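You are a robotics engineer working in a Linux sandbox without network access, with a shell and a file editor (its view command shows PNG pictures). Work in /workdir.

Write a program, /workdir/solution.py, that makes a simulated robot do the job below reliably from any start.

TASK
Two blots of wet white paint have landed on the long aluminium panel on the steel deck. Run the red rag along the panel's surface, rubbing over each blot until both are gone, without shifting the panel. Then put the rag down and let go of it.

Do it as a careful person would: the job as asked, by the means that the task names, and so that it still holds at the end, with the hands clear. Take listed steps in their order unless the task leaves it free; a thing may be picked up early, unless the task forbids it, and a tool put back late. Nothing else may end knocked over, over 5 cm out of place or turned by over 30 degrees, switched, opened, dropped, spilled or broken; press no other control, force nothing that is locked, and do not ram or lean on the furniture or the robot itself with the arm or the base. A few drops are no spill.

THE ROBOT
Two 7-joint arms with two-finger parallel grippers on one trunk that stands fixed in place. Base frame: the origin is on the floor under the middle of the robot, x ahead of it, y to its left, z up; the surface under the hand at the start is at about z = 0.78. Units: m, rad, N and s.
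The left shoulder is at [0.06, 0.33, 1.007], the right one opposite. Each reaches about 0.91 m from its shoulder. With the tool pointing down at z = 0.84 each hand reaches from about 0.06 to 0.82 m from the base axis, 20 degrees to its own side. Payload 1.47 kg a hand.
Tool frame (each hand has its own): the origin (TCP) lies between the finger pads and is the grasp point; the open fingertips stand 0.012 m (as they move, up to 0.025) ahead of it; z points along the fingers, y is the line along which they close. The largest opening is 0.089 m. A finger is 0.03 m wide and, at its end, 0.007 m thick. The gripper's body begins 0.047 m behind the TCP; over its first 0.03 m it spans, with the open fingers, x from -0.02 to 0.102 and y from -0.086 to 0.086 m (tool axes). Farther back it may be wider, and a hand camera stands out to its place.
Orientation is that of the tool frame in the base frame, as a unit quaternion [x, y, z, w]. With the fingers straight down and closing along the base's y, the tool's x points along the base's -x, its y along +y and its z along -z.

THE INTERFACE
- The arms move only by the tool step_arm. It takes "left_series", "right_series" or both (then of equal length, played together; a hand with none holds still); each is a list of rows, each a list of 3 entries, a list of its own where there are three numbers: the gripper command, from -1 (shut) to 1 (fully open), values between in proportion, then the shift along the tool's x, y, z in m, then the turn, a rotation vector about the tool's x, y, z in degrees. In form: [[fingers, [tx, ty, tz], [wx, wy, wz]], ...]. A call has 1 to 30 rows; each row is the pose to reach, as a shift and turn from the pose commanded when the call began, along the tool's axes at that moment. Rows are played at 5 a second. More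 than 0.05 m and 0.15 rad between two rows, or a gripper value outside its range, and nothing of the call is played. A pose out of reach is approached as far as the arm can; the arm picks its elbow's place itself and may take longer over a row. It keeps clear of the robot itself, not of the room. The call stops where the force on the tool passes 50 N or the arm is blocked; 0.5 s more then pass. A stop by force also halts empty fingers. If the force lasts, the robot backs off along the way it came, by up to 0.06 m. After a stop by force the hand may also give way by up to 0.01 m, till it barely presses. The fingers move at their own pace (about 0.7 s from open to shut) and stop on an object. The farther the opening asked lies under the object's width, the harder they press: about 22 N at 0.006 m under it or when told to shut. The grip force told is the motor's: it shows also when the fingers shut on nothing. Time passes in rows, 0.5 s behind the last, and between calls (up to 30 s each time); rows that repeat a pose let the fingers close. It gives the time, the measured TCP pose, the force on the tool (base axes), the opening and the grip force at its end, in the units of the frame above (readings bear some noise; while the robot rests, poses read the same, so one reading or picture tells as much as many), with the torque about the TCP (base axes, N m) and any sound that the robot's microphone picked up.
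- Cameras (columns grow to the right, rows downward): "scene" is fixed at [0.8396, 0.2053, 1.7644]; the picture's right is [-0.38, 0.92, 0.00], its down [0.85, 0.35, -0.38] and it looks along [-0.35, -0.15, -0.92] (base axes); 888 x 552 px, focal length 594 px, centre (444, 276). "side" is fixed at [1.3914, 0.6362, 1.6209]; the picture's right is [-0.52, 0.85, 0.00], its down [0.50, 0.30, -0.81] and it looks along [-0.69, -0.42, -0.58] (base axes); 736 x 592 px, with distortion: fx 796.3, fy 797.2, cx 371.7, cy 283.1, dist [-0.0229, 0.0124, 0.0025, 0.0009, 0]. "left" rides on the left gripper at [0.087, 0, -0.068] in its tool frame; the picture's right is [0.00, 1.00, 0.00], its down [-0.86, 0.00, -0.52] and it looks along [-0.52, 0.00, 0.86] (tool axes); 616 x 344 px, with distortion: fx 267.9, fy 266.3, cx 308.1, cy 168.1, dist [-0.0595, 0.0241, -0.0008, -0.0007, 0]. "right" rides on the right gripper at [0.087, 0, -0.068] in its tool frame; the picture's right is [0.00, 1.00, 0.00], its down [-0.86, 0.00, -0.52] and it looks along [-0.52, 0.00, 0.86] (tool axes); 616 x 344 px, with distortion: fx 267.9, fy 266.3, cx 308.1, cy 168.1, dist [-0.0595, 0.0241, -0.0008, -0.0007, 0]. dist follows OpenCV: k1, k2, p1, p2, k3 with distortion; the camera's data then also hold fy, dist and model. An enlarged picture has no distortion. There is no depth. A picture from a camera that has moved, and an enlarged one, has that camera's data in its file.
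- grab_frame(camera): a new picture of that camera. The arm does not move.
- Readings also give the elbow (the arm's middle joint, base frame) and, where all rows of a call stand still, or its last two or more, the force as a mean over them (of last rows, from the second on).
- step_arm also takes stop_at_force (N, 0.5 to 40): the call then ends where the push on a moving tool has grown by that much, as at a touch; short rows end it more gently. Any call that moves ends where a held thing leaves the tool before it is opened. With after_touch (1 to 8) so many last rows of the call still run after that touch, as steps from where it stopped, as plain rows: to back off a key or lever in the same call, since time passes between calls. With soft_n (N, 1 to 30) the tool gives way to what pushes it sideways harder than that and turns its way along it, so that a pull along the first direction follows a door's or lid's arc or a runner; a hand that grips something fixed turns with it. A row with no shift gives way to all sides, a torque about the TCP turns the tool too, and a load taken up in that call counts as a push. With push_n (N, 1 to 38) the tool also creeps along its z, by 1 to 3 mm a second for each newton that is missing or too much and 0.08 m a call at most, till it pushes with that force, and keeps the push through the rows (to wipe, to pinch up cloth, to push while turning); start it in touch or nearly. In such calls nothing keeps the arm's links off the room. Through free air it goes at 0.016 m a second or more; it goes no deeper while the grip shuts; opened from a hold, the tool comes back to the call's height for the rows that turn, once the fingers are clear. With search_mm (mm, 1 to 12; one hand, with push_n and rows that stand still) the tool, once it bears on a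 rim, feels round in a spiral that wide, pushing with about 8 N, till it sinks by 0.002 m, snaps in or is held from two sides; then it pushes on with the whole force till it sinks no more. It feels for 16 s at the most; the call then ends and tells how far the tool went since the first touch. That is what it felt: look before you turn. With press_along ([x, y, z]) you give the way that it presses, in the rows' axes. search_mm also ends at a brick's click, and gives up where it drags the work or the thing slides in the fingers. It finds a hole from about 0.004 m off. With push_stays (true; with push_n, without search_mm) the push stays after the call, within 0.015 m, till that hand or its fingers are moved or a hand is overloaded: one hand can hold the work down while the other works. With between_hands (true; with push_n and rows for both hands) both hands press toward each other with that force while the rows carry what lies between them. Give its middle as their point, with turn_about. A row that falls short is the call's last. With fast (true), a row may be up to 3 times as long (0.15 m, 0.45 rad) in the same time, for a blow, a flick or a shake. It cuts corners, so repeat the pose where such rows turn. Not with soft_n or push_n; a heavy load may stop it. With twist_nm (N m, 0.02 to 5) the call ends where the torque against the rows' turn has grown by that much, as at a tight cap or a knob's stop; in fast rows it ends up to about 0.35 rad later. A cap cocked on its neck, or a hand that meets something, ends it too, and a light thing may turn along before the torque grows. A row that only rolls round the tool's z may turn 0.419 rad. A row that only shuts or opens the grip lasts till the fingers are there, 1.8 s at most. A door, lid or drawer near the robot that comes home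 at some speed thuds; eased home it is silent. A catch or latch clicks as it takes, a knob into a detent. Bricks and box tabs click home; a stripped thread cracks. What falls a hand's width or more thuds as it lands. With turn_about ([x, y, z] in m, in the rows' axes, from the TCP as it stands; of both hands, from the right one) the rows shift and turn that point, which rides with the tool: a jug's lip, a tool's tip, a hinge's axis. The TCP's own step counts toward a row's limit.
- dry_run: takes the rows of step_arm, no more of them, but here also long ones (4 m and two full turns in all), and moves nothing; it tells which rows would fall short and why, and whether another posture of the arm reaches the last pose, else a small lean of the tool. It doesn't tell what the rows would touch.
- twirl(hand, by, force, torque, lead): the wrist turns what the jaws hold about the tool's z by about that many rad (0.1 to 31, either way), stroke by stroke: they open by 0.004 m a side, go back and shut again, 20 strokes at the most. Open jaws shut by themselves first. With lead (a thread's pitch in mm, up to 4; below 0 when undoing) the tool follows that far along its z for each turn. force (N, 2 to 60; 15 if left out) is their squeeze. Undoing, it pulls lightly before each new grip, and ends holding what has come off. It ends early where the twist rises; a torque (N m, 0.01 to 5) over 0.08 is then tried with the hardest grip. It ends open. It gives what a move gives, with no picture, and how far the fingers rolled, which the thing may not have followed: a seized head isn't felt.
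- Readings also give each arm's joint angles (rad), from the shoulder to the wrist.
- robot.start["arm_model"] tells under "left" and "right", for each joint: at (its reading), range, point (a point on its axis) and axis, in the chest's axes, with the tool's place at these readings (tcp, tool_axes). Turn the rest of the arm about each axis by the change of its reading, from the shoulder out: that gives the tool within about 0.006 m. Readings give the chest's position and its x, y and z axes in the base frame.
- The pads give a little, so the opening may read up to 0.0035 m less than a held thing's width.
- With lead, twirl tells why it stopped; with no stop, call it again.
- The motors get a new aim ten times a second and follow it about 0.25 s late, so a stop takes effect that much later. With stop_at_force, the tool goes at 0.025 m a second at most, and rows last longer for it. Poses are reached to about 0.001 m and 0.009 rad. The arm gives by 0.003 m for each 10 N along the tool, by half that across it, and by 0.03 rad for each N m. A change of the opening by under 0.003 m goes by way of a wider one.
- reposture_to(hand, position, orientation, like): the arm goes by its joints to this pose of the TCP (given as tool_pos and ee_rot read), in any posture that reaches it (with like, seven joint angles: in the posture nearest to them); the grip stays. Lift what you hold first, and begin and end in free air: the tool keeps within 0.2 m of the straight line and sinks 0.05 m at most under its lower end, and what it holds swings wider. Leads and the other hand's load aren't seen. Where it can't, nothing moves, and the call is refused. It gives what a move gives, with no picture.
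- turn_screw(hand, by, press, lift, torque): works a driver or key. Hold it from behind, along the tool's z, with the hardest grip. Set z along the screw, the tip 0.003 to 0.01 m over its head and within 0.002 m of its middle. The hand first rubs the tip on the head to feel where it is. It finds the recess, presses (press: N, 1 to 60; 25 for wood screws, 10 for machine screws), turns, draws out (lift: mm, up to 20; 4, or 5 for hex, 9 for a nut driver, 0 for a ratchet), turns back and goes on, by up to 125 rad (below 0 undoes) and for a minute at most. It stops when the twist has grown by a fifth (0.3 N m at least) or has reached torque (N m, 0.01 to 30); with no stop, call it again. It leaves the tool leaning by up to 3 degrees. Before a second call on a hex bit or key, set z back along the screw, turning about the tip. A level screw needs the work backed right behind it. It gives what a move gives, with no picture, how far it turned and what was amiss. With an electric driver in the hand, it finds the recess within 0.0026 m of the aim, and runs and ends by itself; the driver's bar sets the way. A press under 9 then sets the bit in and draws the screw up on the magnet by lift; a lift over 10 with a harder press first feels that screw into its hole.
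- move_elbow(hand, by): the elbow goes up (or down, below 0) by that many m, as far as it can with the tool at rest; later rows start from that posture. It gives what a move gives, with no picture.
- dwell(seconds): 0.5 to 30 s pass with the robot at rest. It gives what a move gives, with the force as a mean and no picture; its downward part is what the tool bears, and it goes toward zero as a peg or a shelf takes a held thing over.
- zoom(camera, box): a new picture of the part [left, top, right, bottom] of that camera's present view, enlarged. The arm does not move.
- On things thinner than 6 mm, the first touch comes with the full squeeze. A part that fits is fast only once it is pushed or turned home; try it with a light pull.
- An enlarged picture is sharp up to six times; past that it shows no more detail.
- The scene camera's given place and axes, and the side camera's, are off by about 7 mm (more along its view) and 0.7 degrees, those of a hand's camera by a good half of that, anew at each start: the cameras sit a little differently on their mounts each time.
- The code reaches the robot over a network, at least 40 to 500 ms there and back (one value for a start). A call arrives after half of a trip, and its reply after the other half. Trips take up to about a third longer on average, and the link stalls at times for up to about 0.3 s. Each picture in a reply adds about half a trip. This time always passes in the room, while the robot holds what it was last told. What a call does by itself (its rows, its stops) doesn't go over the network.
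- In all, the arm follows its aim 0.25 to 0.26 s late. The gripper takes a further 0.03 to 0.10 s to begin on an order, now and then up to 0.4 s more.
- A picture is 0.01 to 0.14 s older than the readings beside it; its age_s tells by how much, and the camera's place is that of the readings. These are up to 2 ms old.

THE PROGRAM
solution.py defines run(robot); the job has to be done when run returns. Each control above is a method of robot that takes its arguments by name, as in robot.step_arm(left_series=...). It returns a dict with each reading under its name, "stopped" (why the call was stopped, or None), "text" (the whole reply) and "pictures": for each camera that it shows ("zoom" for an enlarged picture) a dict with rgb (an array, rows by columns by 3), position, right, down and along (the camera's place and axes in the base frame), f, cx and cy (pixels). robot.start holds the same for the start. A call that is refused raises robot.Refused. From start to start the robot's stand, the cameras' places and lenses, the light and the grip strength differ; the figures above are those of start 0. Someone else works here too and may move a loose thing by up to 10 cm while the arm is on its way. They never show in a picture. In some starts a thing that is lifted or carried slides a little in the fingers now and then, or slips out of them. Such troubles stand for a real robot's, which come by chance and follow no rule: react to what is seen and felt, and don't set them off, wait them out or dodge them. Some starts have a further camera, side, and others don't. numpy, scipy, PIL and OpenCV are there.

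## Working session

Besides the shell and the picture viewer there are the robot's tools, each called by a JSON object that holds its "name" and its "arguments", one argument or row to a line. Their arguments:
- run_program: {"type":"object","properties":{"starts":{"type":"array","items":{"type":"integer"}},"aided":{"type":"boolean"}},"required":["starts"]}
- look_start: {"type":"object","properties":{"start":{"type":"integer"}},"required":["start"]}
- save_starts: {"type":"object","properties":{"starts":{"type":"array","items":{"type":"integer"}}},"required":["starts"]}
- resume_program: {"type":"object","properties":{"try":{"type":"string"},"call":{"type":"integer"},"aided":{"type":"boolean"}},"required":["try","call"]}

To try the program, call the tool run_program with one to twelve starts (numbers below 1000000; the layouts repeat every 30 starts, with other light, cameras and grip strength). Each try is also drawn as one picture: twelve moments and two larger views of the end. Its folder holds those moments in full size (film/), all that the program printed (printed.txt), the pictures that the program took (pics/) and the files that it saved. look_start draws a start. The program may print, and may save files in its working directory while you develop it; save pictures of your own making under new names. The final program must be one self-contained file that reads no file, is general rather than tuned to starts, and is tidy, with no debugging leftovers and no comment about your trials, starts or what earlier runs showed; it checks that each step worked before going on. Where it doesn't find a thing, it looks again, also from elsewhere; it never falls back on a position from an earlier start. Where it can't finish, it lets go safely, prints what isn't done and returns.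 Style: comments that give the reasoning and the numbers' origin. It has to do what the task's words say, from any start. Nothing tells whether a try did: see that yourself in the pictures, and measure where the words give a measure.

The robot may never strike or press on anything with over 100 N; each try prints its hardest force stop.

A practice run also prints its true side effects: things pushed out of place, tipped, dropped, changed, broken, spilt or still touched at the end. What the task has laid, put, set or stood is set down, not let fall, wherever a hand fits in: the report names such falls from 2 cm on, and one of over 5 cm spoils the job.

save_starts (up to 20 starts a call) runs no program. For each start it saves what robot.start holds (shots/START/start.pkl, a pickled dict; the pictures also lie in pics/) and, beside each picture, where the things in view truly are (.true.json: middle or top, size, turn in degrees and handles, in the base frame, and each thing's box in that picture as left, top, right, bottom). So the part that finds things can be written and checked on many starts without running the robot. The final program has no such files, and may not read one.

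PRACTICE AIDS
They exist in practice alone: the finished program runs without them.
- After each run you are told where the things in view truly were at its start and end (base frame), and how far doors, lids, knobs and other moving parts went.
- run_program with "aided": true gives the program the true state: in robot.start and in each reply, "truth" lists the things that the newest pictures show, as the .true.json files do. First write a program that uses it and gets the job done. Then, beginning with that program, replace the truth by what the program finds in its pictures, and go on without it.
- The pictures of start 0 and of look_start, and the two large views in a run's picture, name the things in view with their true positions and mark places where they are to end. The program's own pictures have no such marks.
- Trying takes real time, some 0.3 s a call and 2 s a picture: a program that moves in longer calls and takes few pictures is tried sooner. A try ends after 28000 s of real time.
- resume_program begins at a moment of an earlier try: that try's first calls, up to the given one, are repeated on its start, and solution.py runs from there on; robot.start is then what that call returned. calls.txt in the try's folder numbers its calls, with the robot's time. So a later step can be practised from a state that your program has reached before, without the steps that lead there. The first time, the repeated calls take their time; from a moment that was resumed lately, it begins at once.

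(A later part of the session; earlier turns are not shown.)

View /workdir/sheet0.png

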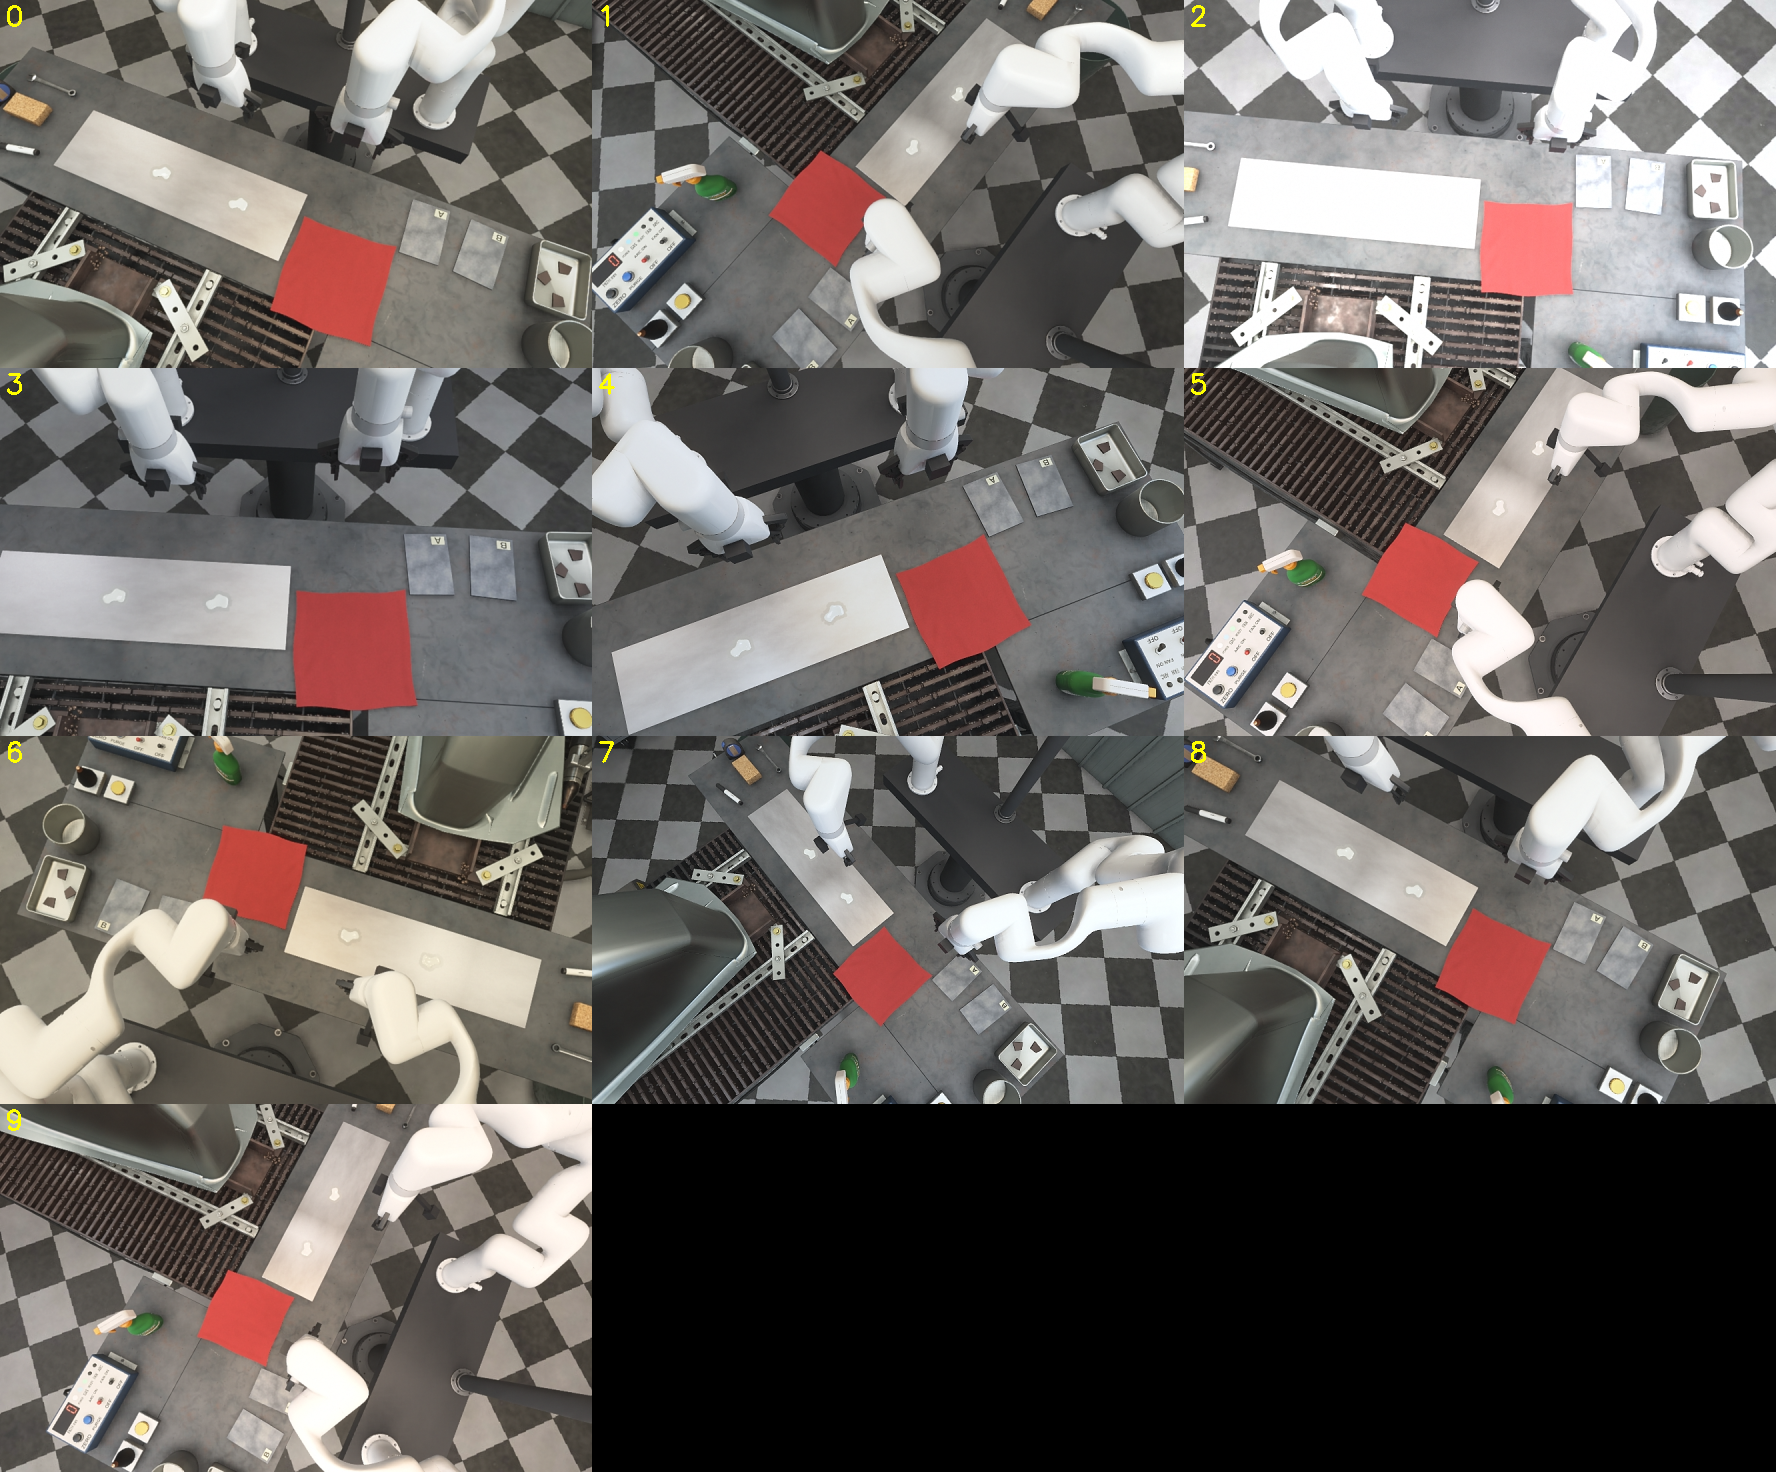

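View /workdir/sheet1.png

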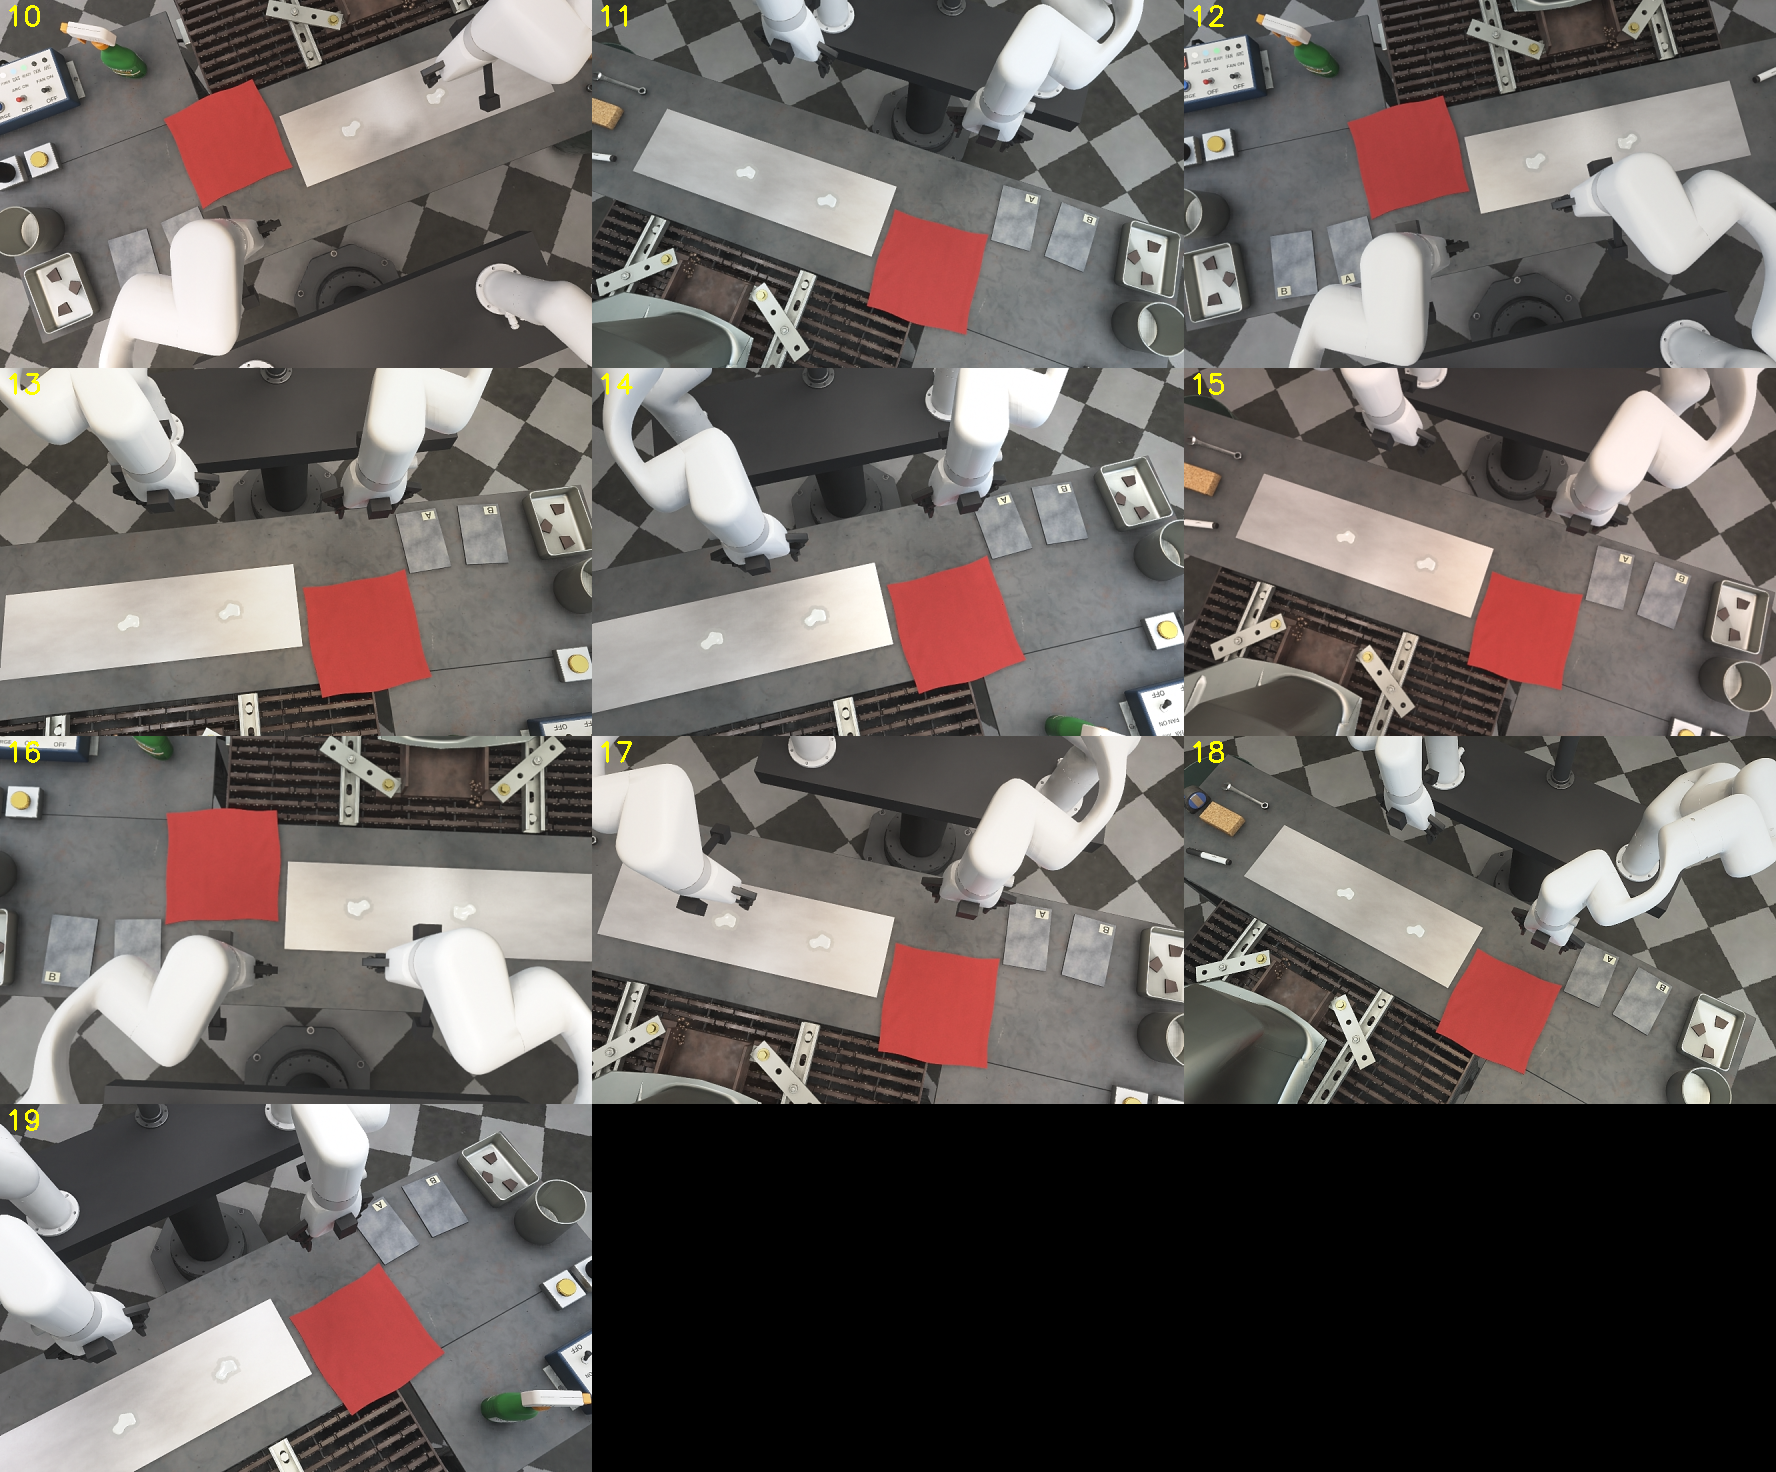

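```bash
cd /workdir; python3 -c "
import pickle,json,glob
import numpy as np,cv2
for cam in ['right','left']:
  ims=[]
  for s in range(20):
    d=pickle.load(open(f'shots/{s}/start.pkl','rb'))
    p=d['pictures'][cam]
    if cam=='right': print(s,p['rgb'].shape,p['f'],p.get('dist'),np.round(p['position']-np.array(d[cam+'_tool_pos']),4),np.round(p['along'],3),d[cam+'_ee_rot'],d['left_ee_rot'],d['left_width'])
    im=cv2.resize(p['rgb'],(462,258),interpolation=cv2.INTER_AREA)
    cv2.putText(im,str(s),(5,25),0,0.9,(255,255,0),2)
    ims.append(im)
  cv2.imwrite(f'sheet_{cam}.png',np.vstack([np.hstack(ims[i*4:i*4+4]) for i in range(5)])[:,:,::-1])
import collections
names=collections.Counter()
for f in glob.glob('shots/*/pics/*.true.json'):
    for t in json.load(open(f))['things']: names[t['name']]+=1
print(names)
"
```

```text
0 (344, 616, 3) 267.9 [-0.0595  0.0241 -0.0008 -0.0007  0.    ] [-0.0881 -0.0001  0.0677] [ 0.517  0.    -0.856] [0.0, 1.0, 0.0, 0.0] [0.0, 1.0, 0.0, 0.0] 0.0887
1 (344, 616, 3) 267.9 [-0.0595  0.0241 -0.0008 -0.0007  0.    ] [-0.0877 -0.0009  0.0676] [ 0.517 -0.001 -0.856] [0.0, 1.0, 0.0, 0.0] [0.0, 1.0, 0.0, 0.0] 0.0887
2 (344, 616, 3) 267.9 [-0.0595  0.0241 -0.0008 -0.0007  0.    ] [-0.0869  0.0014  0.0678] [ 0.518 -0.    -0.855] [0.001, 1.0, 0.0, 0.0] [0.0, 1.0, 0.0, 0.0] 0.0887
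3 (344, 616, 3) 267.9 [-0.0595  0.0241 -0.0008 -0.0007  0.    ] [-0.0871  0.0007  0.0676] [ 0.518 -0.001 -0.856] [0.001, 1.0, 0.0, 0.0] [0.0, 1.0, 0.0, 0.0] 0.0891
4 (344, 616, 3) 267.9 [-0.0595  0.0241 -0.0008 -0.0007  0.    ] [-0.0877 -0.0002  0.0676] [ 0.519  0.    -0.855] [0.001, 1.0, 0.0, 0.001] [0.0, 1.0, 0.0, 0.0] 0.089
5 (344, 616, 3) 267.9 [-0.0595  0.0241 -0.0008 -0.0007  0.    ] [-0.0855  0.0006  0.0677] [ 0.518  0.001 -0.856] [0.0, 1.0, 0.0, 0.0] [0.0, 1.0, 0.0, 0.0] 0.0888
6 (344, 616, 3) 267.9 [-0.0595  0.0241 -0.0008 -0.0007  0.    ] [-0.0851  0.0006  0.0678] [ 0.519 -0.    -0.855] [0.0, 1.0, 0.0, 0.0] [0.0, 1.0, 0.0, 0.0] 0.0888
7 (344, 616, 3) 267.9 [-0.0595  0.0241 -0.0008 -0.0007  0.    ] [-0.0857 -0.0006  0.0679] [ 0.517  0.001 -0.856] [0.0, 1.0, 0.0, 0.0] [0.0, 1.0, 0.0, 0.0] 0.0889
8 (344, 616, 3) 267.9 [-0.0595  0.0241 -0.0008 -0.0007  0.    ] [-0.088   0.001   0.0677] [ 0.518  0.    -0.855] [0.0, 1.0, 0.0, 0.001] [0.0, 1.0, 0.0, 0.0] 0.0886
9 (344, 616, 3) 267.9 [-0.0595  0.0241 -0.0008 -0.0007  0.    ] [-0.0867  0.0016  0.0676] [ 0.518  0.    -0.855] [0.0, 1.0, 0.0, 0.0] [0.0, 1.0, 0.0, 0.0] 0.0889
10 (344, 616, 3) 267.9 [-0.0595  0.0241 -0.0008 -0.0007  0.    ] [-0.0881  0.      0.0676] [ 0.519 -0.    -0.855] [0.001, 1.0, 0.0, 0.001] [0.0, 1.0, 0.0, 0.0] 0.089
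11 (344, 616, 3) 267.9 [-0.0595  0.0241 -0.0008 -0.0007  0.    ] [-0.0859 -0.0006  0.0679] [ 0.518 -0.001 -0.856] [0.0, 1.0, 0.0, 0.0] [0.0, 1.0, 0.0, 0.0] 0.0885
12 (344, 616, 3) 267.9 [-0.0595  0.0241 -0.0008 -0.0007  0.    ] [-0.0857  0.001   0.0678] [ 0.517  0.    -0.856] [0.0, 1.0, 0.0, 0.0] [0.0, 1.0, 0.0, 0.0] 0.0888
13 (344, 616, 3) 267.9 [-0.0595  0.0241 -0.0008 -0.0007  0.    ] [-0.0859  0.0014  0.0674] [ 0.516 -0.    -0.856] [0.0, 1.0, 0.0, 0.0] [0.0, 1.0, 0.0, 0.0] 0.089
14 (344, 616, 3) 267.9 [-0.0595  0.0241 -0.0008 -0.0007  0.    ] [-0.0856  0.0011  0.0679] [ 0.517 -0.001 -0.856] [0.0, 1.0, 0.0, 0.0] [0.0, 1.0, 0.0, 0.0] 0.0888
15 (344, 616, 3) 267.9 [-0.0595  0.0241 -0.0008 -0.0007  0.    ] [-0.0876  0.0005  0.0676] [ 0.517  0.    -0.856] [0.0, 1.0, 0.0, 0.0] [0.0, 1.0, 0.0, 0.0] 0.0889
16 (344, 616, 3) 267.9 [-0.0595  0.0241 -0.0008 -0.0007  0.    ] [-0.0858 -0.0014  0.0678] [ 0.518 -0.    -0.856] [0.0, 1.0, 0.0, 0.0] [0.0, 1.0, 0.0, 0.0] 0.0887
17 (344, 616, 3) 267.9 [-0.0595  0.0241 -0.0008 -0.0007  0.    ] [-0.0858 -0.0008  0.0674] [ 0.518 -0.002 -0.855] [0.001, 1.0, 0.0, 0.001] [0.0, 1.0, 0.0, 0.0] 0.0887
18 (344, 616, 3) 267.9 [-0.0595  0.0241 -0.0008 -0.0007  0.    ] [-0.0858 -0.0006  0.0674] [ 0.518  0.002 -0.855] [0.001, 1.0, 0.0, 0.001] [0.0, 1.0, 0.0, 0.0] 0.089
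19 (344, 616, 3) 267.9 [-0.0595  0.0241 -0.0008 -0.0007  0.    ] [-0.0867  0.0011  0.0678] [ 0.519  0.    -0.855] [0.001, 1.0, 0.0, 0.001] [0.0, 1.0, 0.0, 0.0] 0.0889
Counter({'steel test plate': 152, 'rag': 80, 'aluminium sheet': 80, 'near left strap': 16, 'near left strap nut': 12, 'near right strap': 8})
```

View /workdir/sheet_right.png

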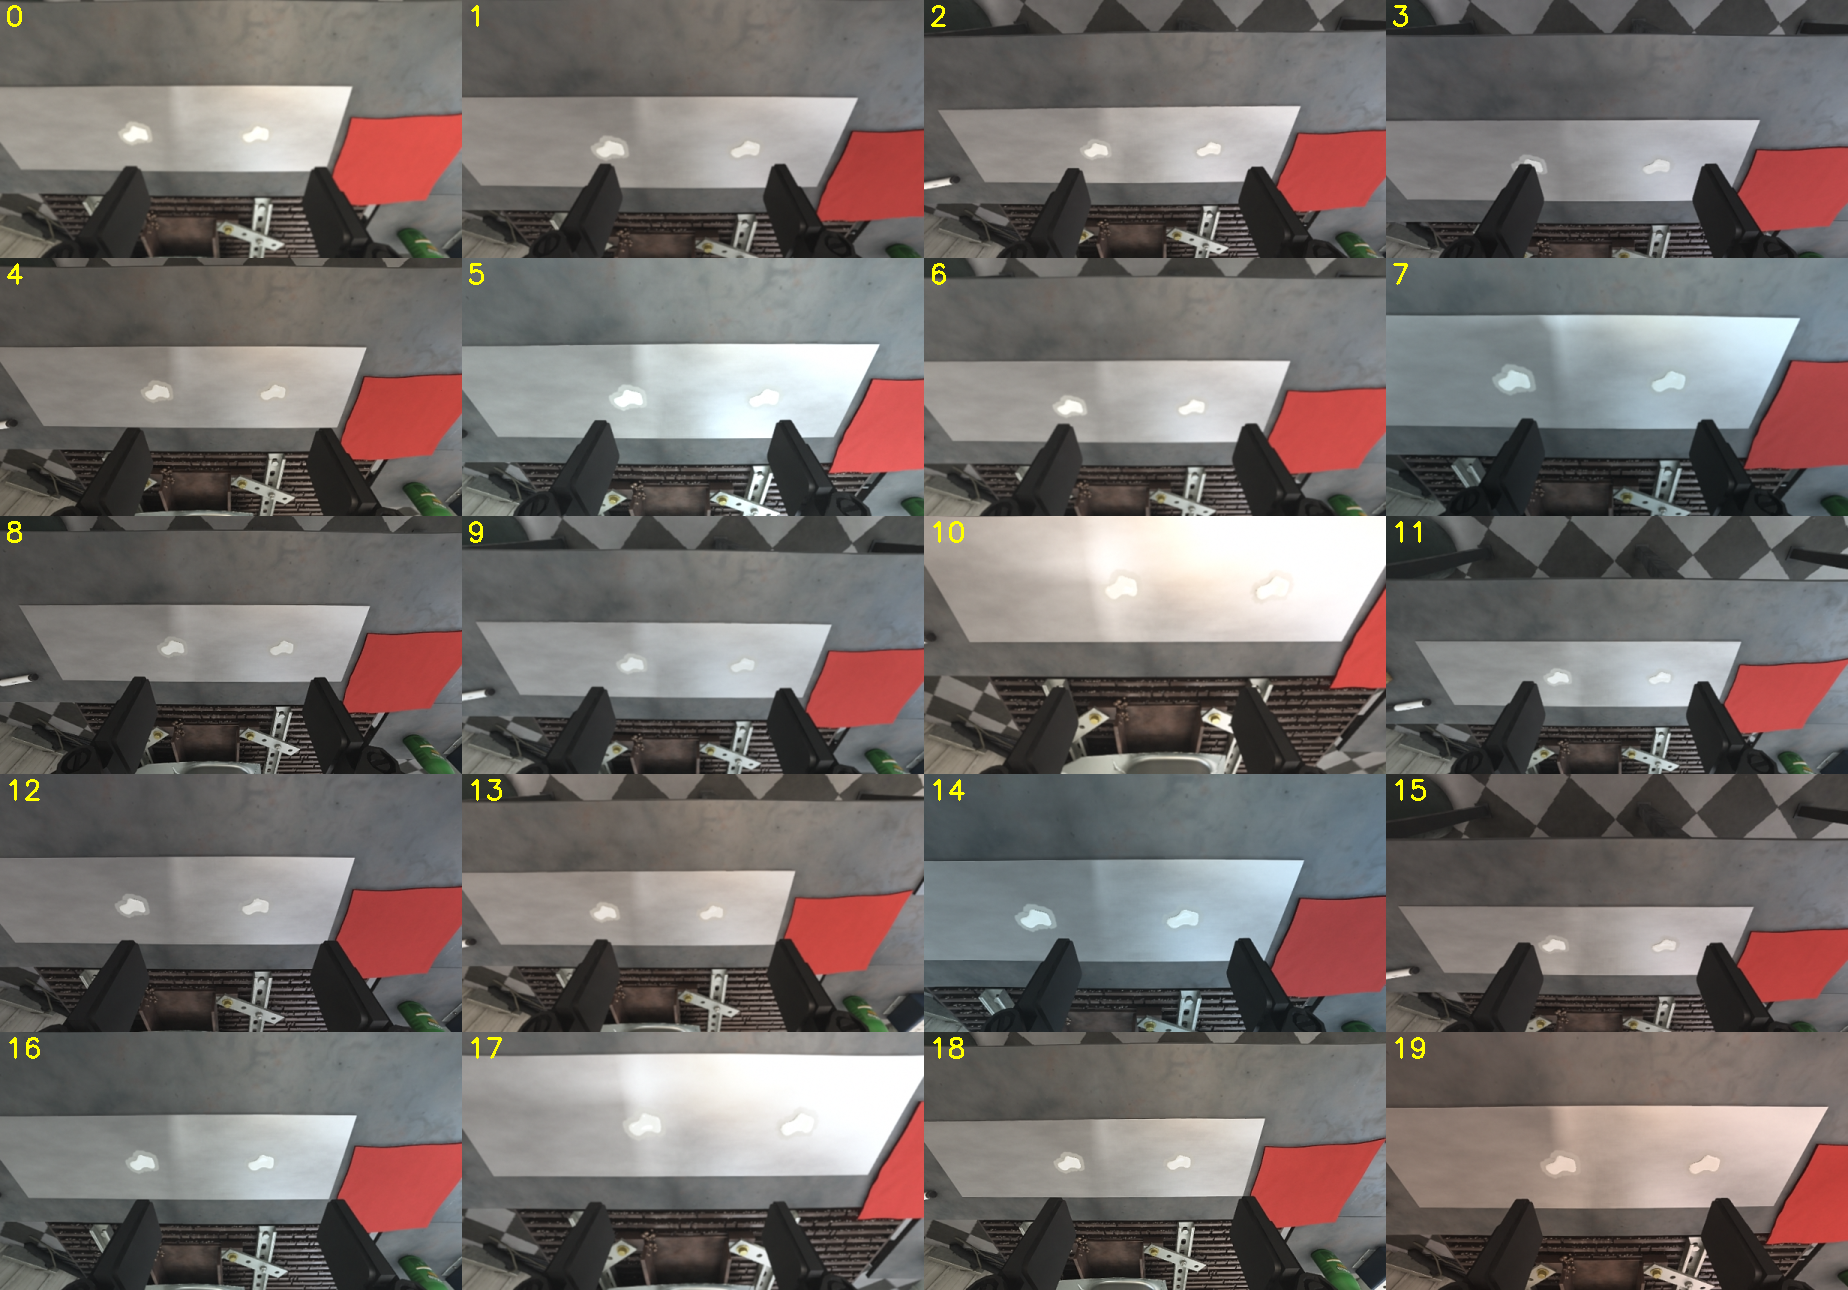

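```bash
cd /workdir; mkdir -p dev; cat > solution.py <<'EOF'
import numpy as np, time
from scipy.spatial.transform import Rotation as Rot
def run(robot):
    s=robot.start
    print([k for k in s], s.get('truth'))
    def dry(hand,p,R):
        p0=np.array(s[hand+'_tool_pos']);R0=Rot.from_quat(s[hand+'_ee_rot'])
        row=[1,list(R0.inv().apply(np.array(p)-p0)),list(np.degrees((R0.inv()*R).as_rotvec()))]
        try:
            r=robot.dry_run(**{hand+'_series':[row]})
            print(hand,p,'->',r['text'].replace('\n',' | ')[:400], [k for k in r])
        except robot.Refused as e:
            print('refused',e)
    D=Rot.from_quat([0,1,0,0])
    for p in [(0.56,0.13,0.80),(0.58,0.16,0.8),(0.60,0.18,0.8),(0.65,0.228,0.8),(0.63,0.1,0.8),(0.66,0.13,0.8),(0.70,0.178,0.8),(0.57,-0.65,0.8),(0.6,0.16,0.95),(0.6,0.16,1.0)]:
        dry('right',p,D)
    for p in [(0.57,-0.1,0.8),(0.57,-0.15,0.8),(0.57,-0.2,0.8),(0.57,-0.3,0.8),(0.62,-0.05,0.8),(0.62,-0.15,0.8),(0.75,0.2,0.8),(0.8,0.2,0.8)]:
        dry('left',p,D)
    r=robot.step_arm(right_series=[[1,[0,0,0.01],[0,0,0]]])
    print(r['text'], list(r), list(r['pictures']))
    r=robot.zoom(camera='right',box=[120,130,240,230])
    print(r['text'], list(r), {k:(v if k!='rgb' else v.shape) for k,v in r['pictures']['zoom'].items()})
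    r=robot.zoom(camera='right',box=[280,130,400,230])
    r=robot.grab_frame(camera='left')
    print(r['text'], list(r), list(r['pictures']))
EOF
```

```text
(no output)
```

{"name": "run_program", "arguments": {
  "starts": [0],
  "aided": true
}}

```text
start 0: the program ran to its end; ended at 3 s after 22 calls; force stops 0; side effects: none; picture: runs/002_start0/film.png
truly, at the start (base frame, m): rag middle [0.652, 0.228, 0.783]; aluminium sheet middle [0.57, -0.25, 0.781], turned 0.0 degrees; steel test plate middle [0.45, 0.4, 0.783], turned -87.0 degrees
truly, at the end (base frame, m): rag middle [0.652, 0.228, 0.783]; aluminium sheet middle [0.57, -0.25, 0.781], turned 0.0 degrees; steel test plate middle [0.45, 0.4, 0.783], turned -87.0 degrees
.62, -0.05, 0.8) -> every row is in reach ['stopped', 'text', 'every row is in reach', 'truth', 'pictures']
left (0.62, -0.15, 0.8) -> left hand would fall short: row 1 (row 1: the arm is stretched; short by 0.02 m and 0.0 rad; no clear posture reaches the last pose from here; it does with the tool turned by [-0.192, -0.192, 0.0] rad about the base axes) ['stopped', 'text', 'left hand would fall short', 'truth', 'pictures']
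left (0.75, 0.2, 0.8) -> every row is in reach ['stopped', 'text', 'every row is in reach', 'truth', 'pictures']
left (0.8, 0.2, 0.8) -> left hand would fall short: row 1 (row 1: the arm is stretched; short by 0.037 m and 0.0 rad; no clear posture reaches the last pose from here; it does with the tool turned by [0.0, -0.524, 0.0] rad about the base axes) ['stopped', 'text', 'left hand would fall short', 'truth', 'pictures']
time: 2.8
left_tool_pos: [0.4337, 0.1615, 1.0564]
left_ee_rot: [0.0, 1.0, 0.0, 0.0]
left_force: [-0.6, -0.7, 0.0]
left_moment: [0.0, -0.03, -0.02]
left_width: 0.0887
left_finger_force: 0.1
left_joint angles: [0.696, -0.243, -0.241, 2.032, -0.059, 1.347, -2.667]
left_elbow: [0.0511, 0.3541, 1.3049]
right_tool_pos: [0.4478, -0.1198, 1.0237]
right_ee_rot: [0.0, 1.0, 0.0, 0.0]
right_force: [-1.3, 0.1, -0.7]
right_moment: [-0.01, 0.04, 0.01]
right_width: 0.0888
right_finger_force: 0.1
right_joint angles: [0.696, -0.127, -0.188, 2.016, -0.024, 1.251, -2.623]
right_elbow: [0.0748, -0.3301, 1.3049]
right joints allow a turn about the tool's z of: [5.76, -0.349]
chest position: [0.0, -0.0001, 1.007]
chest axes: [[1.0, 0.0, 0.0], [0.0, 1.0, 0.0], [0.0, 0.0, 1.0]] ['stopped', 'text', 'time', 'left_tool_pos', 'left_ee_rot', 'left_force', 'left_moment', 'left_width', 'left_finger_force', 'left_joint angles', 'left_elbow', 'right_tool_pos', 'right_ee_rot', 'right_force', 'right_moment', 'right_width', 'right_finger_force', 'right_joint angles', 'right_elbow', "right joints allow a turn about the tool's z of", 'chest position', 'chest axes', 'truth', 'pictures'] []
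3.36 times; it has an f, cx and cy of its own ['stopped', 'text', '3.36 times; it has an f, cx and cy of its own', 'truth', 'pictures'] {'position': array([ 0.3596, -0.1202,  1.0911]), 'right': array([-4.e-04,  1.e+00,  1.e-04]), 'down': array([8.558e-01, 3.000e-04, 5.173e-01]), 'along': array([ 5.173e-01,  2.000e-04, -8.558e-01]), 'f': 899.1, 'cx': 746.5, 'cy': 131.4, 'age_s': 0.112, 'rgb': (346, 616, 3)}
taken ['stopped', 'text', 'taken', 'truth', 'pictures'] ['left']
```

```bash
cd /workdir; cat runs/002_start0/printed.txt | cut -c1-330 | head -22; ls -R runs/002_start0 | head -50; cat runs/002_start0/calls.txt | tail -5
```

```text
['stopped', 'text', 'time', 'left_tool_pos', 'left_ee_rot', 'left_force', 'left_moment', 'left_width', 'left_finger_force', 'left_joint angles', 'left_elbow', 'right_tool_pos', 'right_ee_rot', 'right_force', 'right_moment', 'right_width', 'right_finger_force', 'right_joint angles', 'right_elbow', 'chest position', 'chest axes', 
right (0.56, 0.13, 0.8) -> every row is in reach ['stopped', 'text', 'every row is in reach', 'truth', 'pictures']
right (0.58, 0.16, 0.8) -> every row is in reach ['stopped', 'text', 'every row is in reach', 'truth', 'pictures']
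right (0.6, 0.18, 0.8) -> right hand would fall short: row 1 (row 1: the arm is stretched; short by 0.024 m and 0.0 rad; no clear posture reaches the last pose from here; it does with the tool turned by [0.524, 0.0, 0.0] rad about the base axes) ['stopped', 'text', 'right hand would fall short', 'truth', 'pictures']
right (0.65, 0.228, 0.8) -> right hand would fall short: row 1 (row 1: the arm is stretched; short by 0.113 m and 0.0 rad; no clear posture reaches the last pose from here) ['stopped', 'text', 'right hand would fall short', 'truth', 'pictures']
right (0.63, 0.1, 0.8) -> every row is in reach ['stopped', 'text', 'every row is in reach', 'truth', 'pictures']
right (0.66, 0.13, 0.8) -> right hand would fall short: row 1 (row 1: the arm is stretched; short by 0.042 m and 0.0 rad; no clear posture reaches the last pose from here; it does with the tool turned by [0.367, -0.367, 0.0] rad about the base axes) ['stopped', 'text', 'right hand would fall short', 'truth', 'pictures']
right (0.7, 0.178, 0.8) -> right hand would fall short: row 1 (row 1: the arm is stretched; short by 0.118 m and 0.0 rad; no clear posture reaches the last pose from here) ['stopped', 'text', 'right hand would fall short', 'truth', 'pictures']
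right (0.57, -0.65, 0.8) -> every row is in reach ['stopped', 'text', 'every row is in reach', 'truth', 'pictures']
right (0.6, 0.16, 0.95) -> right hand would fall short: row 1 (row 1: the arm is stretched; short by 0.04 m and 0.0 rad; no clear posture reaches the last pose from here; it does with the tool turned by [0.524, 0.0, 0.0] rad about the base axes) ['stopped', 'text', 'right hand would fall short', 'truth', 'pictures']
right (0.6, 0.16, 1.0) -> right hand would fall short: row 1 (row 1: the arm is stretched; short by 0.057 m and 0.0 rad; no clear posture reaches the last pose from here; it does with the tool turned by [0.367, -0.367, 0.0] rad about the base axes) ['stopped', 'text', 'right hand would fall short', 'truth', 'pictures']
left (0.57, -0.1, 0.8) -> every row is in reach ['stopped', 'text', 'every row is in reach', 'truth', 'pictures']
left (0.57, -0.15, 0.8) -> left hand would fall short: row 1 (row 1: joint 1 at its end (1 is at the shoulder); short by 0.096 m and 0.0 rad; another posture of the arm reaches the last pose) ['stopped', 'text', 'left hand would fall short', 'truth', 'pictures']
left (0.57, -0.2, 0.8) -> left hand would fall short: row 1 (row 1: the arm would meet the other arm; short by 0.169 m and 0.0 rad; no clear posture reaches the last pose from here; it does with the tool turned by [-0.524, 0.0, 0.0] rad about the base axes) ['stopped', 'text', 'left hand would fall short', 'truth', 'pictures']
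left (0.57, -0.3, 0.8) -> left hand would fall short: row 1 (row 1: the arm would meet the other arm; short by 0.303 m and 0.0 rad; no clear posture reaches the last pose from here) ['stopped', 'text', 'left hand would fall short', 'truth', 'pictures']
left (0.62, -0.05, 0.8) -> every row is in reach ['stopped', 'text', 'every row is in reach', 'truth', 'pictures']
left (0.62, -0.15, 0.8) -> left hand would fall short: row 1 (row 1: the arm is stretched; short by 0.02 m and 0.0 rad; no clear posture reaches the last pose from here; it does with the tool turned by [-0.192, -0.192, 0.0] rad about the base axes) ['stopped', 'text', 'left hand would fall short', 'truth', 'pictures']
left (0.75, 0.2, 0.8) -> every row is in reach ['stopped', 'text', 'every row is in reach', 'truth', 'pictures']
left (0.8, 0.2, 0.8) -> left hand would fall short: row 1 (row 1: the arm is stretched; short by 0.037 m and 0.0 rad; no clear posture reaches the last pose from here; it does with the tool turned by [0.0, -0.524, 0.0] rad about the base axes) ['stopped', 'text', 'left hand would fall short', 'truth', 'pictures']
time: 2.8
left_tool_pos: [0.4337, 0.1615, 1.0564]
left_ee_rot: [0.0, 1.0, 0.0, 0.0]
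runs/002_start0:
calls.txt
film
film.png
pics
printed.txt
solution.py

runs/002_start0/film:
00_0s.png
01_0s.png
02_0s.png
03_0s.png
04_0s.png
05_0s.png
06_3s.png
07_3s.png
08_3s.png
09_3s.png
10_3s.png
11_3s.png

runs/002_start0/pics:
000_left.json
000_left.png
000_right.json
000_right.png
000_scene.json
000_scene.png
000_side.json
000_side.png
020_zoom.json
020_zoom.png
021_zoom.json
021_zoom.png
022_left.json
022_left.png
18 2.0 s dry_run
19 2.8 s step_arm
20 3.0 s zoom
21 3.1 s zoom
22 3.3 s grab_frame
```

```bash
cd /workdir; cat > dev/lib.py <<'EOF'
import numpy as np, cv2, json, pickle
def load_pic(path):
    d=json.load(open(path.replace('.png','.json')))
    d={k:(np.array(v,float) if isinstance(v,list) else v) for k,v in d.items()}
    d['rgb']=cv2.imread(path)[:,:,::-1].copy()
    return d
def project(pic,P):
    d=P-pic['position']
    z=d@pic['along']; zz=np.maximum(z,1e-3)
    x=d@pic['right']/zz; y=d@pic['down']/zz
    r2=x*x+y*y
    if pic.get('dist') is not None:
        k1,k2,p1,p2,k3=pic['dist']
        g=1+r2*(k1+r2*(k2+r2*k3))
        x,y=x*g+2*p1*x*y+p2*(r2+2*x*x), y*g+p1*(r2+2*y*y)+2*p2*x*y
    u=pic['f']*x+pic['cx']; v=pic.get('fy',pic['f'])*y+pic['cy']
    bad=(z<0.02)|(r2>4)
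    return np.where(bad,-99,u),np.where(bad,-99,v)
def plan(pic,xr,yr,z=0.783,res=0.001):
    xs=np.arange(xr[0],xr[1],res); ys=np.arange(yr[0],yr[1],res)
    X,Y=np.meshgrid(xs,ys,indexing='ij')
    u,v=project(pic,np.stack([X,Y,np.full_like(X,z)],-1))
    return cv2.remap(pic['rgb'],u.astype(np.float32),v.astype(np.float32),cv2.INTER_LINEAR)
EOF
python3 -c "
import sys; sys.path.insert(0,'dev')
from lib import *
a=plan(load_pic('runs/002_start0/pics/020_zoom.png'),(0.52,0.62),(-0.36,-0.23),res=0.0002)
b=plan(load_pic('runs/002_start0/pics/021_zoom.png'),(0.52,0.62),(-0.14,-0.01),res=0.0002)
c=plan(load_pic('runs/002_start0/pics/000_scene.png'),(0.25,0.9),(-0.7,0.6),res=0.001)
cv2.imwrite('v.png',np.vstack([np.hstack([a[:500,:650],b[:500,:650]]),c[:,:1300]])[:,:,::-1])
"
```

```text
(no output)
```

View /workdir/v.png

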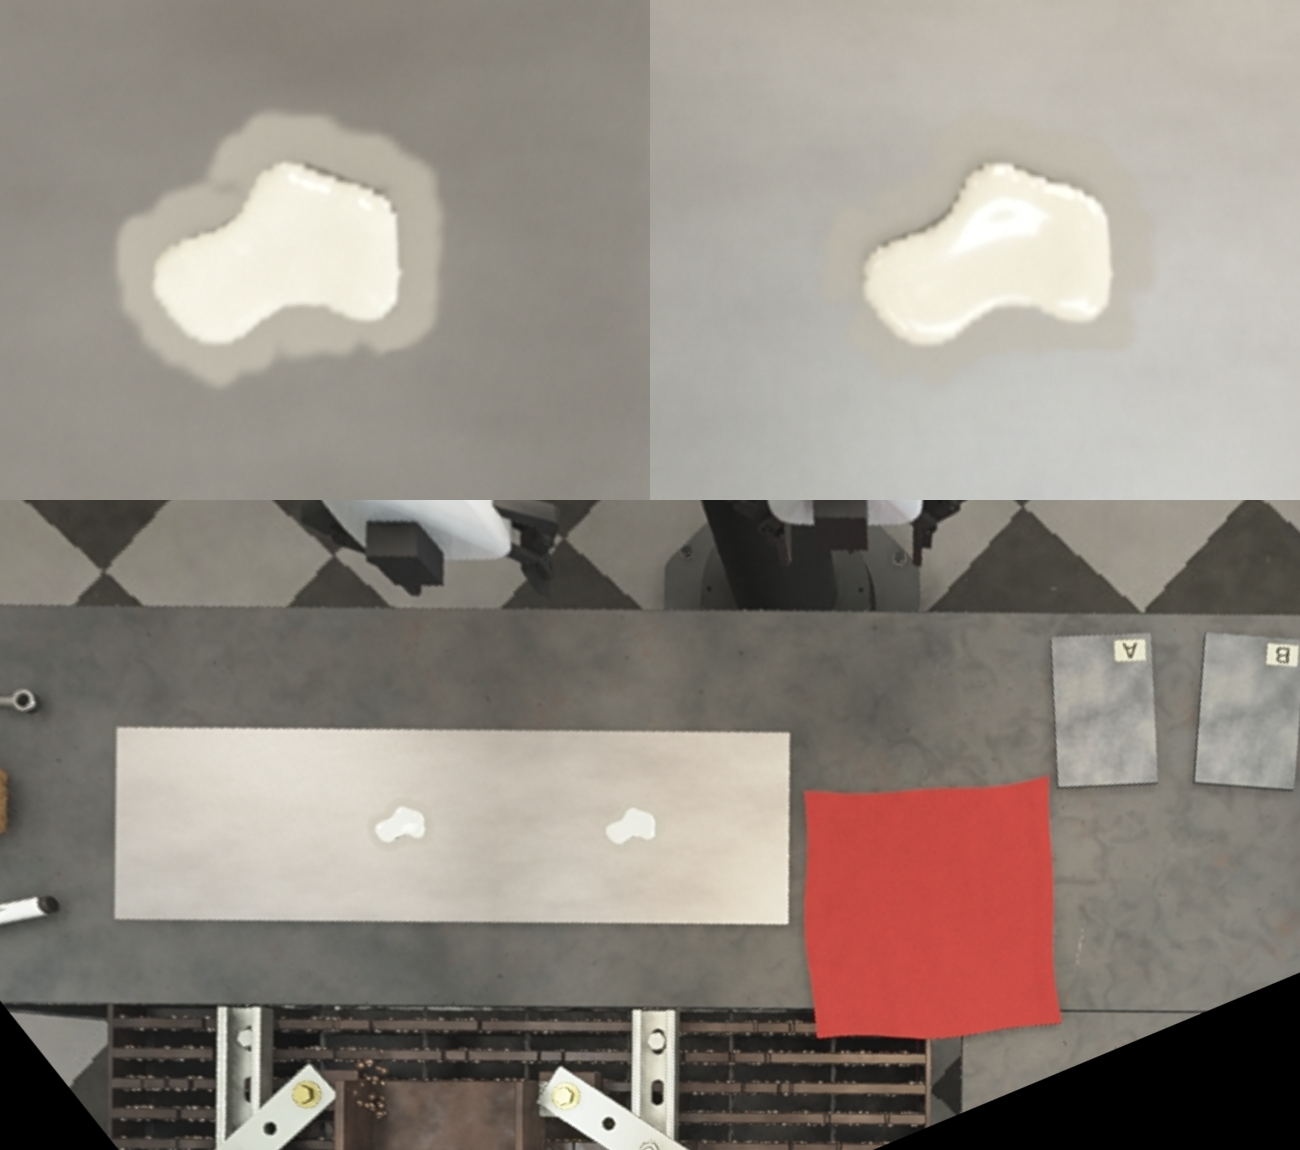

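```bash
cd /workdir; cat > dev/arm.py <<'EOF'
import numpy as np
from scipy.spatial.transform import Rotation as Rot
DOWN=Rot.from_quat([0,1,0,0])
def down(yaw): return Rot.from_euler('z',yaw,degrees=True)*DOWN
class Arm:
    def __init__(s,robot,hand,state):
        s.robot,s.hand,s.st=robot,hand,state
        s.grip=1.0 if s.width>0.02 else -1.0
    @property
    def pos(s): return np.array(s.st[s.hand+'_tool_pos'])
    @property
    def rot(s): return Rot.from_quat(s.st[s.hand+'_ee_rot'])
    @property
    def width(s): return s.st[s.hand+'_width']
    @property
    def force(s): return np.array(s.st[s.hand+'_force'])
    def play(s,poses,tag='',**kw):
        p0,R0=s.pos,s.rot
        rows=[[float(g),[float(v) for v in R0.inv().apply(np.array(p)-p0)],[float(v) for v in np.degrees((R0.inv()*R).as_rotvec())]] for g,p,R in poses]
        r=s.robot.step_arm(**{s.hand+'_series':rows},**kw)
        s.st.update(r); s.grip=poses[-1][0]
        extra=[l for l in r['text'].split('\n') if not l.startswith(('time','left_','right_','chest','left joints','right joints'))]
        print(f"t={r['time']} {s.hand} {tag} pos={s.pos} F={s.force} M={r[s.hand+'_moment']} w={s.width} ff={r[s.hand+'_finger_force']} stop={r['stopped']} {extra}")
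        return r
    def move(s,p,R=None,g=None,step=0.04,tag='move',**kw):
        p=np.array(p,float);R=s.rot if R is None else R; g=s.grip if g is None else g
        p0,R0=s.pos,s.rot; rv=(R0.inv()*R).as_rotvec()
        n=int(max(1,np.ceil(np.linalg.norm(p-p0)/step),np.ceil(np.linalg.norm(rv)/0.13)))
        poses=[(g,p0+(p-p0)*k/n,R0*Rot.from_rotvec(rv*k/n)) for k in range(1,n+1)]
        for i in range(0,n,30):
            r=s.play(poses[i:i+30],tag,**kw)
            if r['stopped']: break
        return r
def project(pic,P):
    d=np.array(P)-pic['position']
    z=d@pic['along']
    return pic['f']*(d@pic['right'])/z+pic['cx'], pic['f']*(d@pic['down'])/z+pic['cy']
def zoom_at(robot,pic,cam,P,half):
    u,v=project(pic,P); h,w=pic['rgb'].shape[:2]
    b=[int(max(0,u-half)),int(max(0,v-half*0.7)),int(min(w,u+half)),int(min(h,v+half*0.7))]
    return robot.zoom(camera=cam,box=b)
EOF
cat > dev/e1.py <<'EOF'
def run(robot):
    st=dict(robot.start); pics=robot.start['pictures']
    R=Arm(robot,'right',st); L=Arm(robot,'left',st)
    def snap(half=110): zoom_at(robot,pics['side'],'side',R.pos,half)
    L.move([0.40,0.45,1.05],DOWN)
    R.move([0.575,0.15,0.86],DOWN,g=0.3)
    robot.grab_frame(camera='right')
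    R.move([0.575,0.15,0.815],DOWN)
    R.move([0.575,0.15,0.78],DOWN,step=0.004,stop_at_force=3,tag='touch')
    snap()
    p=R.pos
    R.play([(0.3,p,DOWN)]*3+[(g,p,DOWN) for g in np.linspace(0.2,-1,10)]+[(-1,p,DOWN)]*3,'pinch',push_n=6)
    snap(); robot.grab_frame(camera='right')
    R.move(R.pos+[0,-0.01,0.04],DOWN,step=0.01)
    snap(); robot.grab_frame(camera='right')
    R.move([0.57,0.0,0.93],DOWN,step=0.02)
    snap(160); robot.grab_frame(camera='right')
    R.move([0.57,-0.05,0.83],DOWN,step=0.02)
    snap(160)
    R.move([0.57,-0.05,0.78],DOWN,step=0.004,stop_at_force=3,tag='touch')
    snap(160);robot.grab_frame(camera='right')
    p=R.pos
    for y in (-0.13,-0.21,-0.29,-0.37,-0.45):
        R.move([0.57,y,R.pos[2]],DOWN,step=0.01,push_n=5,tag='wipe')
    snap(160);robot.grab_frame(camera='scene')
    print([ (t['name'],t['centre']) for t in robot.grab_frame(camera='side').get('truth',[])])
EOF
cat dev/arm.py dev/e1.py > solution.py
cat > dev/mont.py <<'EOF'
import sys,glob,cv2,numpy as np,os
def mont(files,out='v.png',w=560,cols=3):
    ims=[]
    for f in files:
        im=cv2.imread(f); h=int(w*0.7)
        s=min(w/im.shape[1],h/im.shape[0]); im=cv2.resize(im,None,fx=s,fy=s,interpolation=cv2.INTER_AREA)
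        c=np.zeros((h,w,3),np.uint8); c[:im.shape[0],:im.shape[1]]=im[:h,:w]
        cv2.putText(c,os.path.basename(f)[:-4],(5,18),0,0.55,(0,255,255),2); ims.append(c)
    while len(ims)%cols: ims.append(np.zeros_like(ims[0]))
    cv2.imwrite(out,np.vstack([np.hstack(ims[i:i+cols]) for i in range(0,len(ims),cols)]))
if __name__=='__main__':
    d=sys.argv[1]
    files=[f for f in sorted(glob.glob(d+'/pics/*.png')) if not os.path.basename(f).startswith('000')]
    mont(files,w=int(sys.argv[2]) if len(sys.argv)>2 else 480,cols=int(sys.argv[3]) if len(sys.argv)>3 else 4)
EOF
```

```text
(no output)
```

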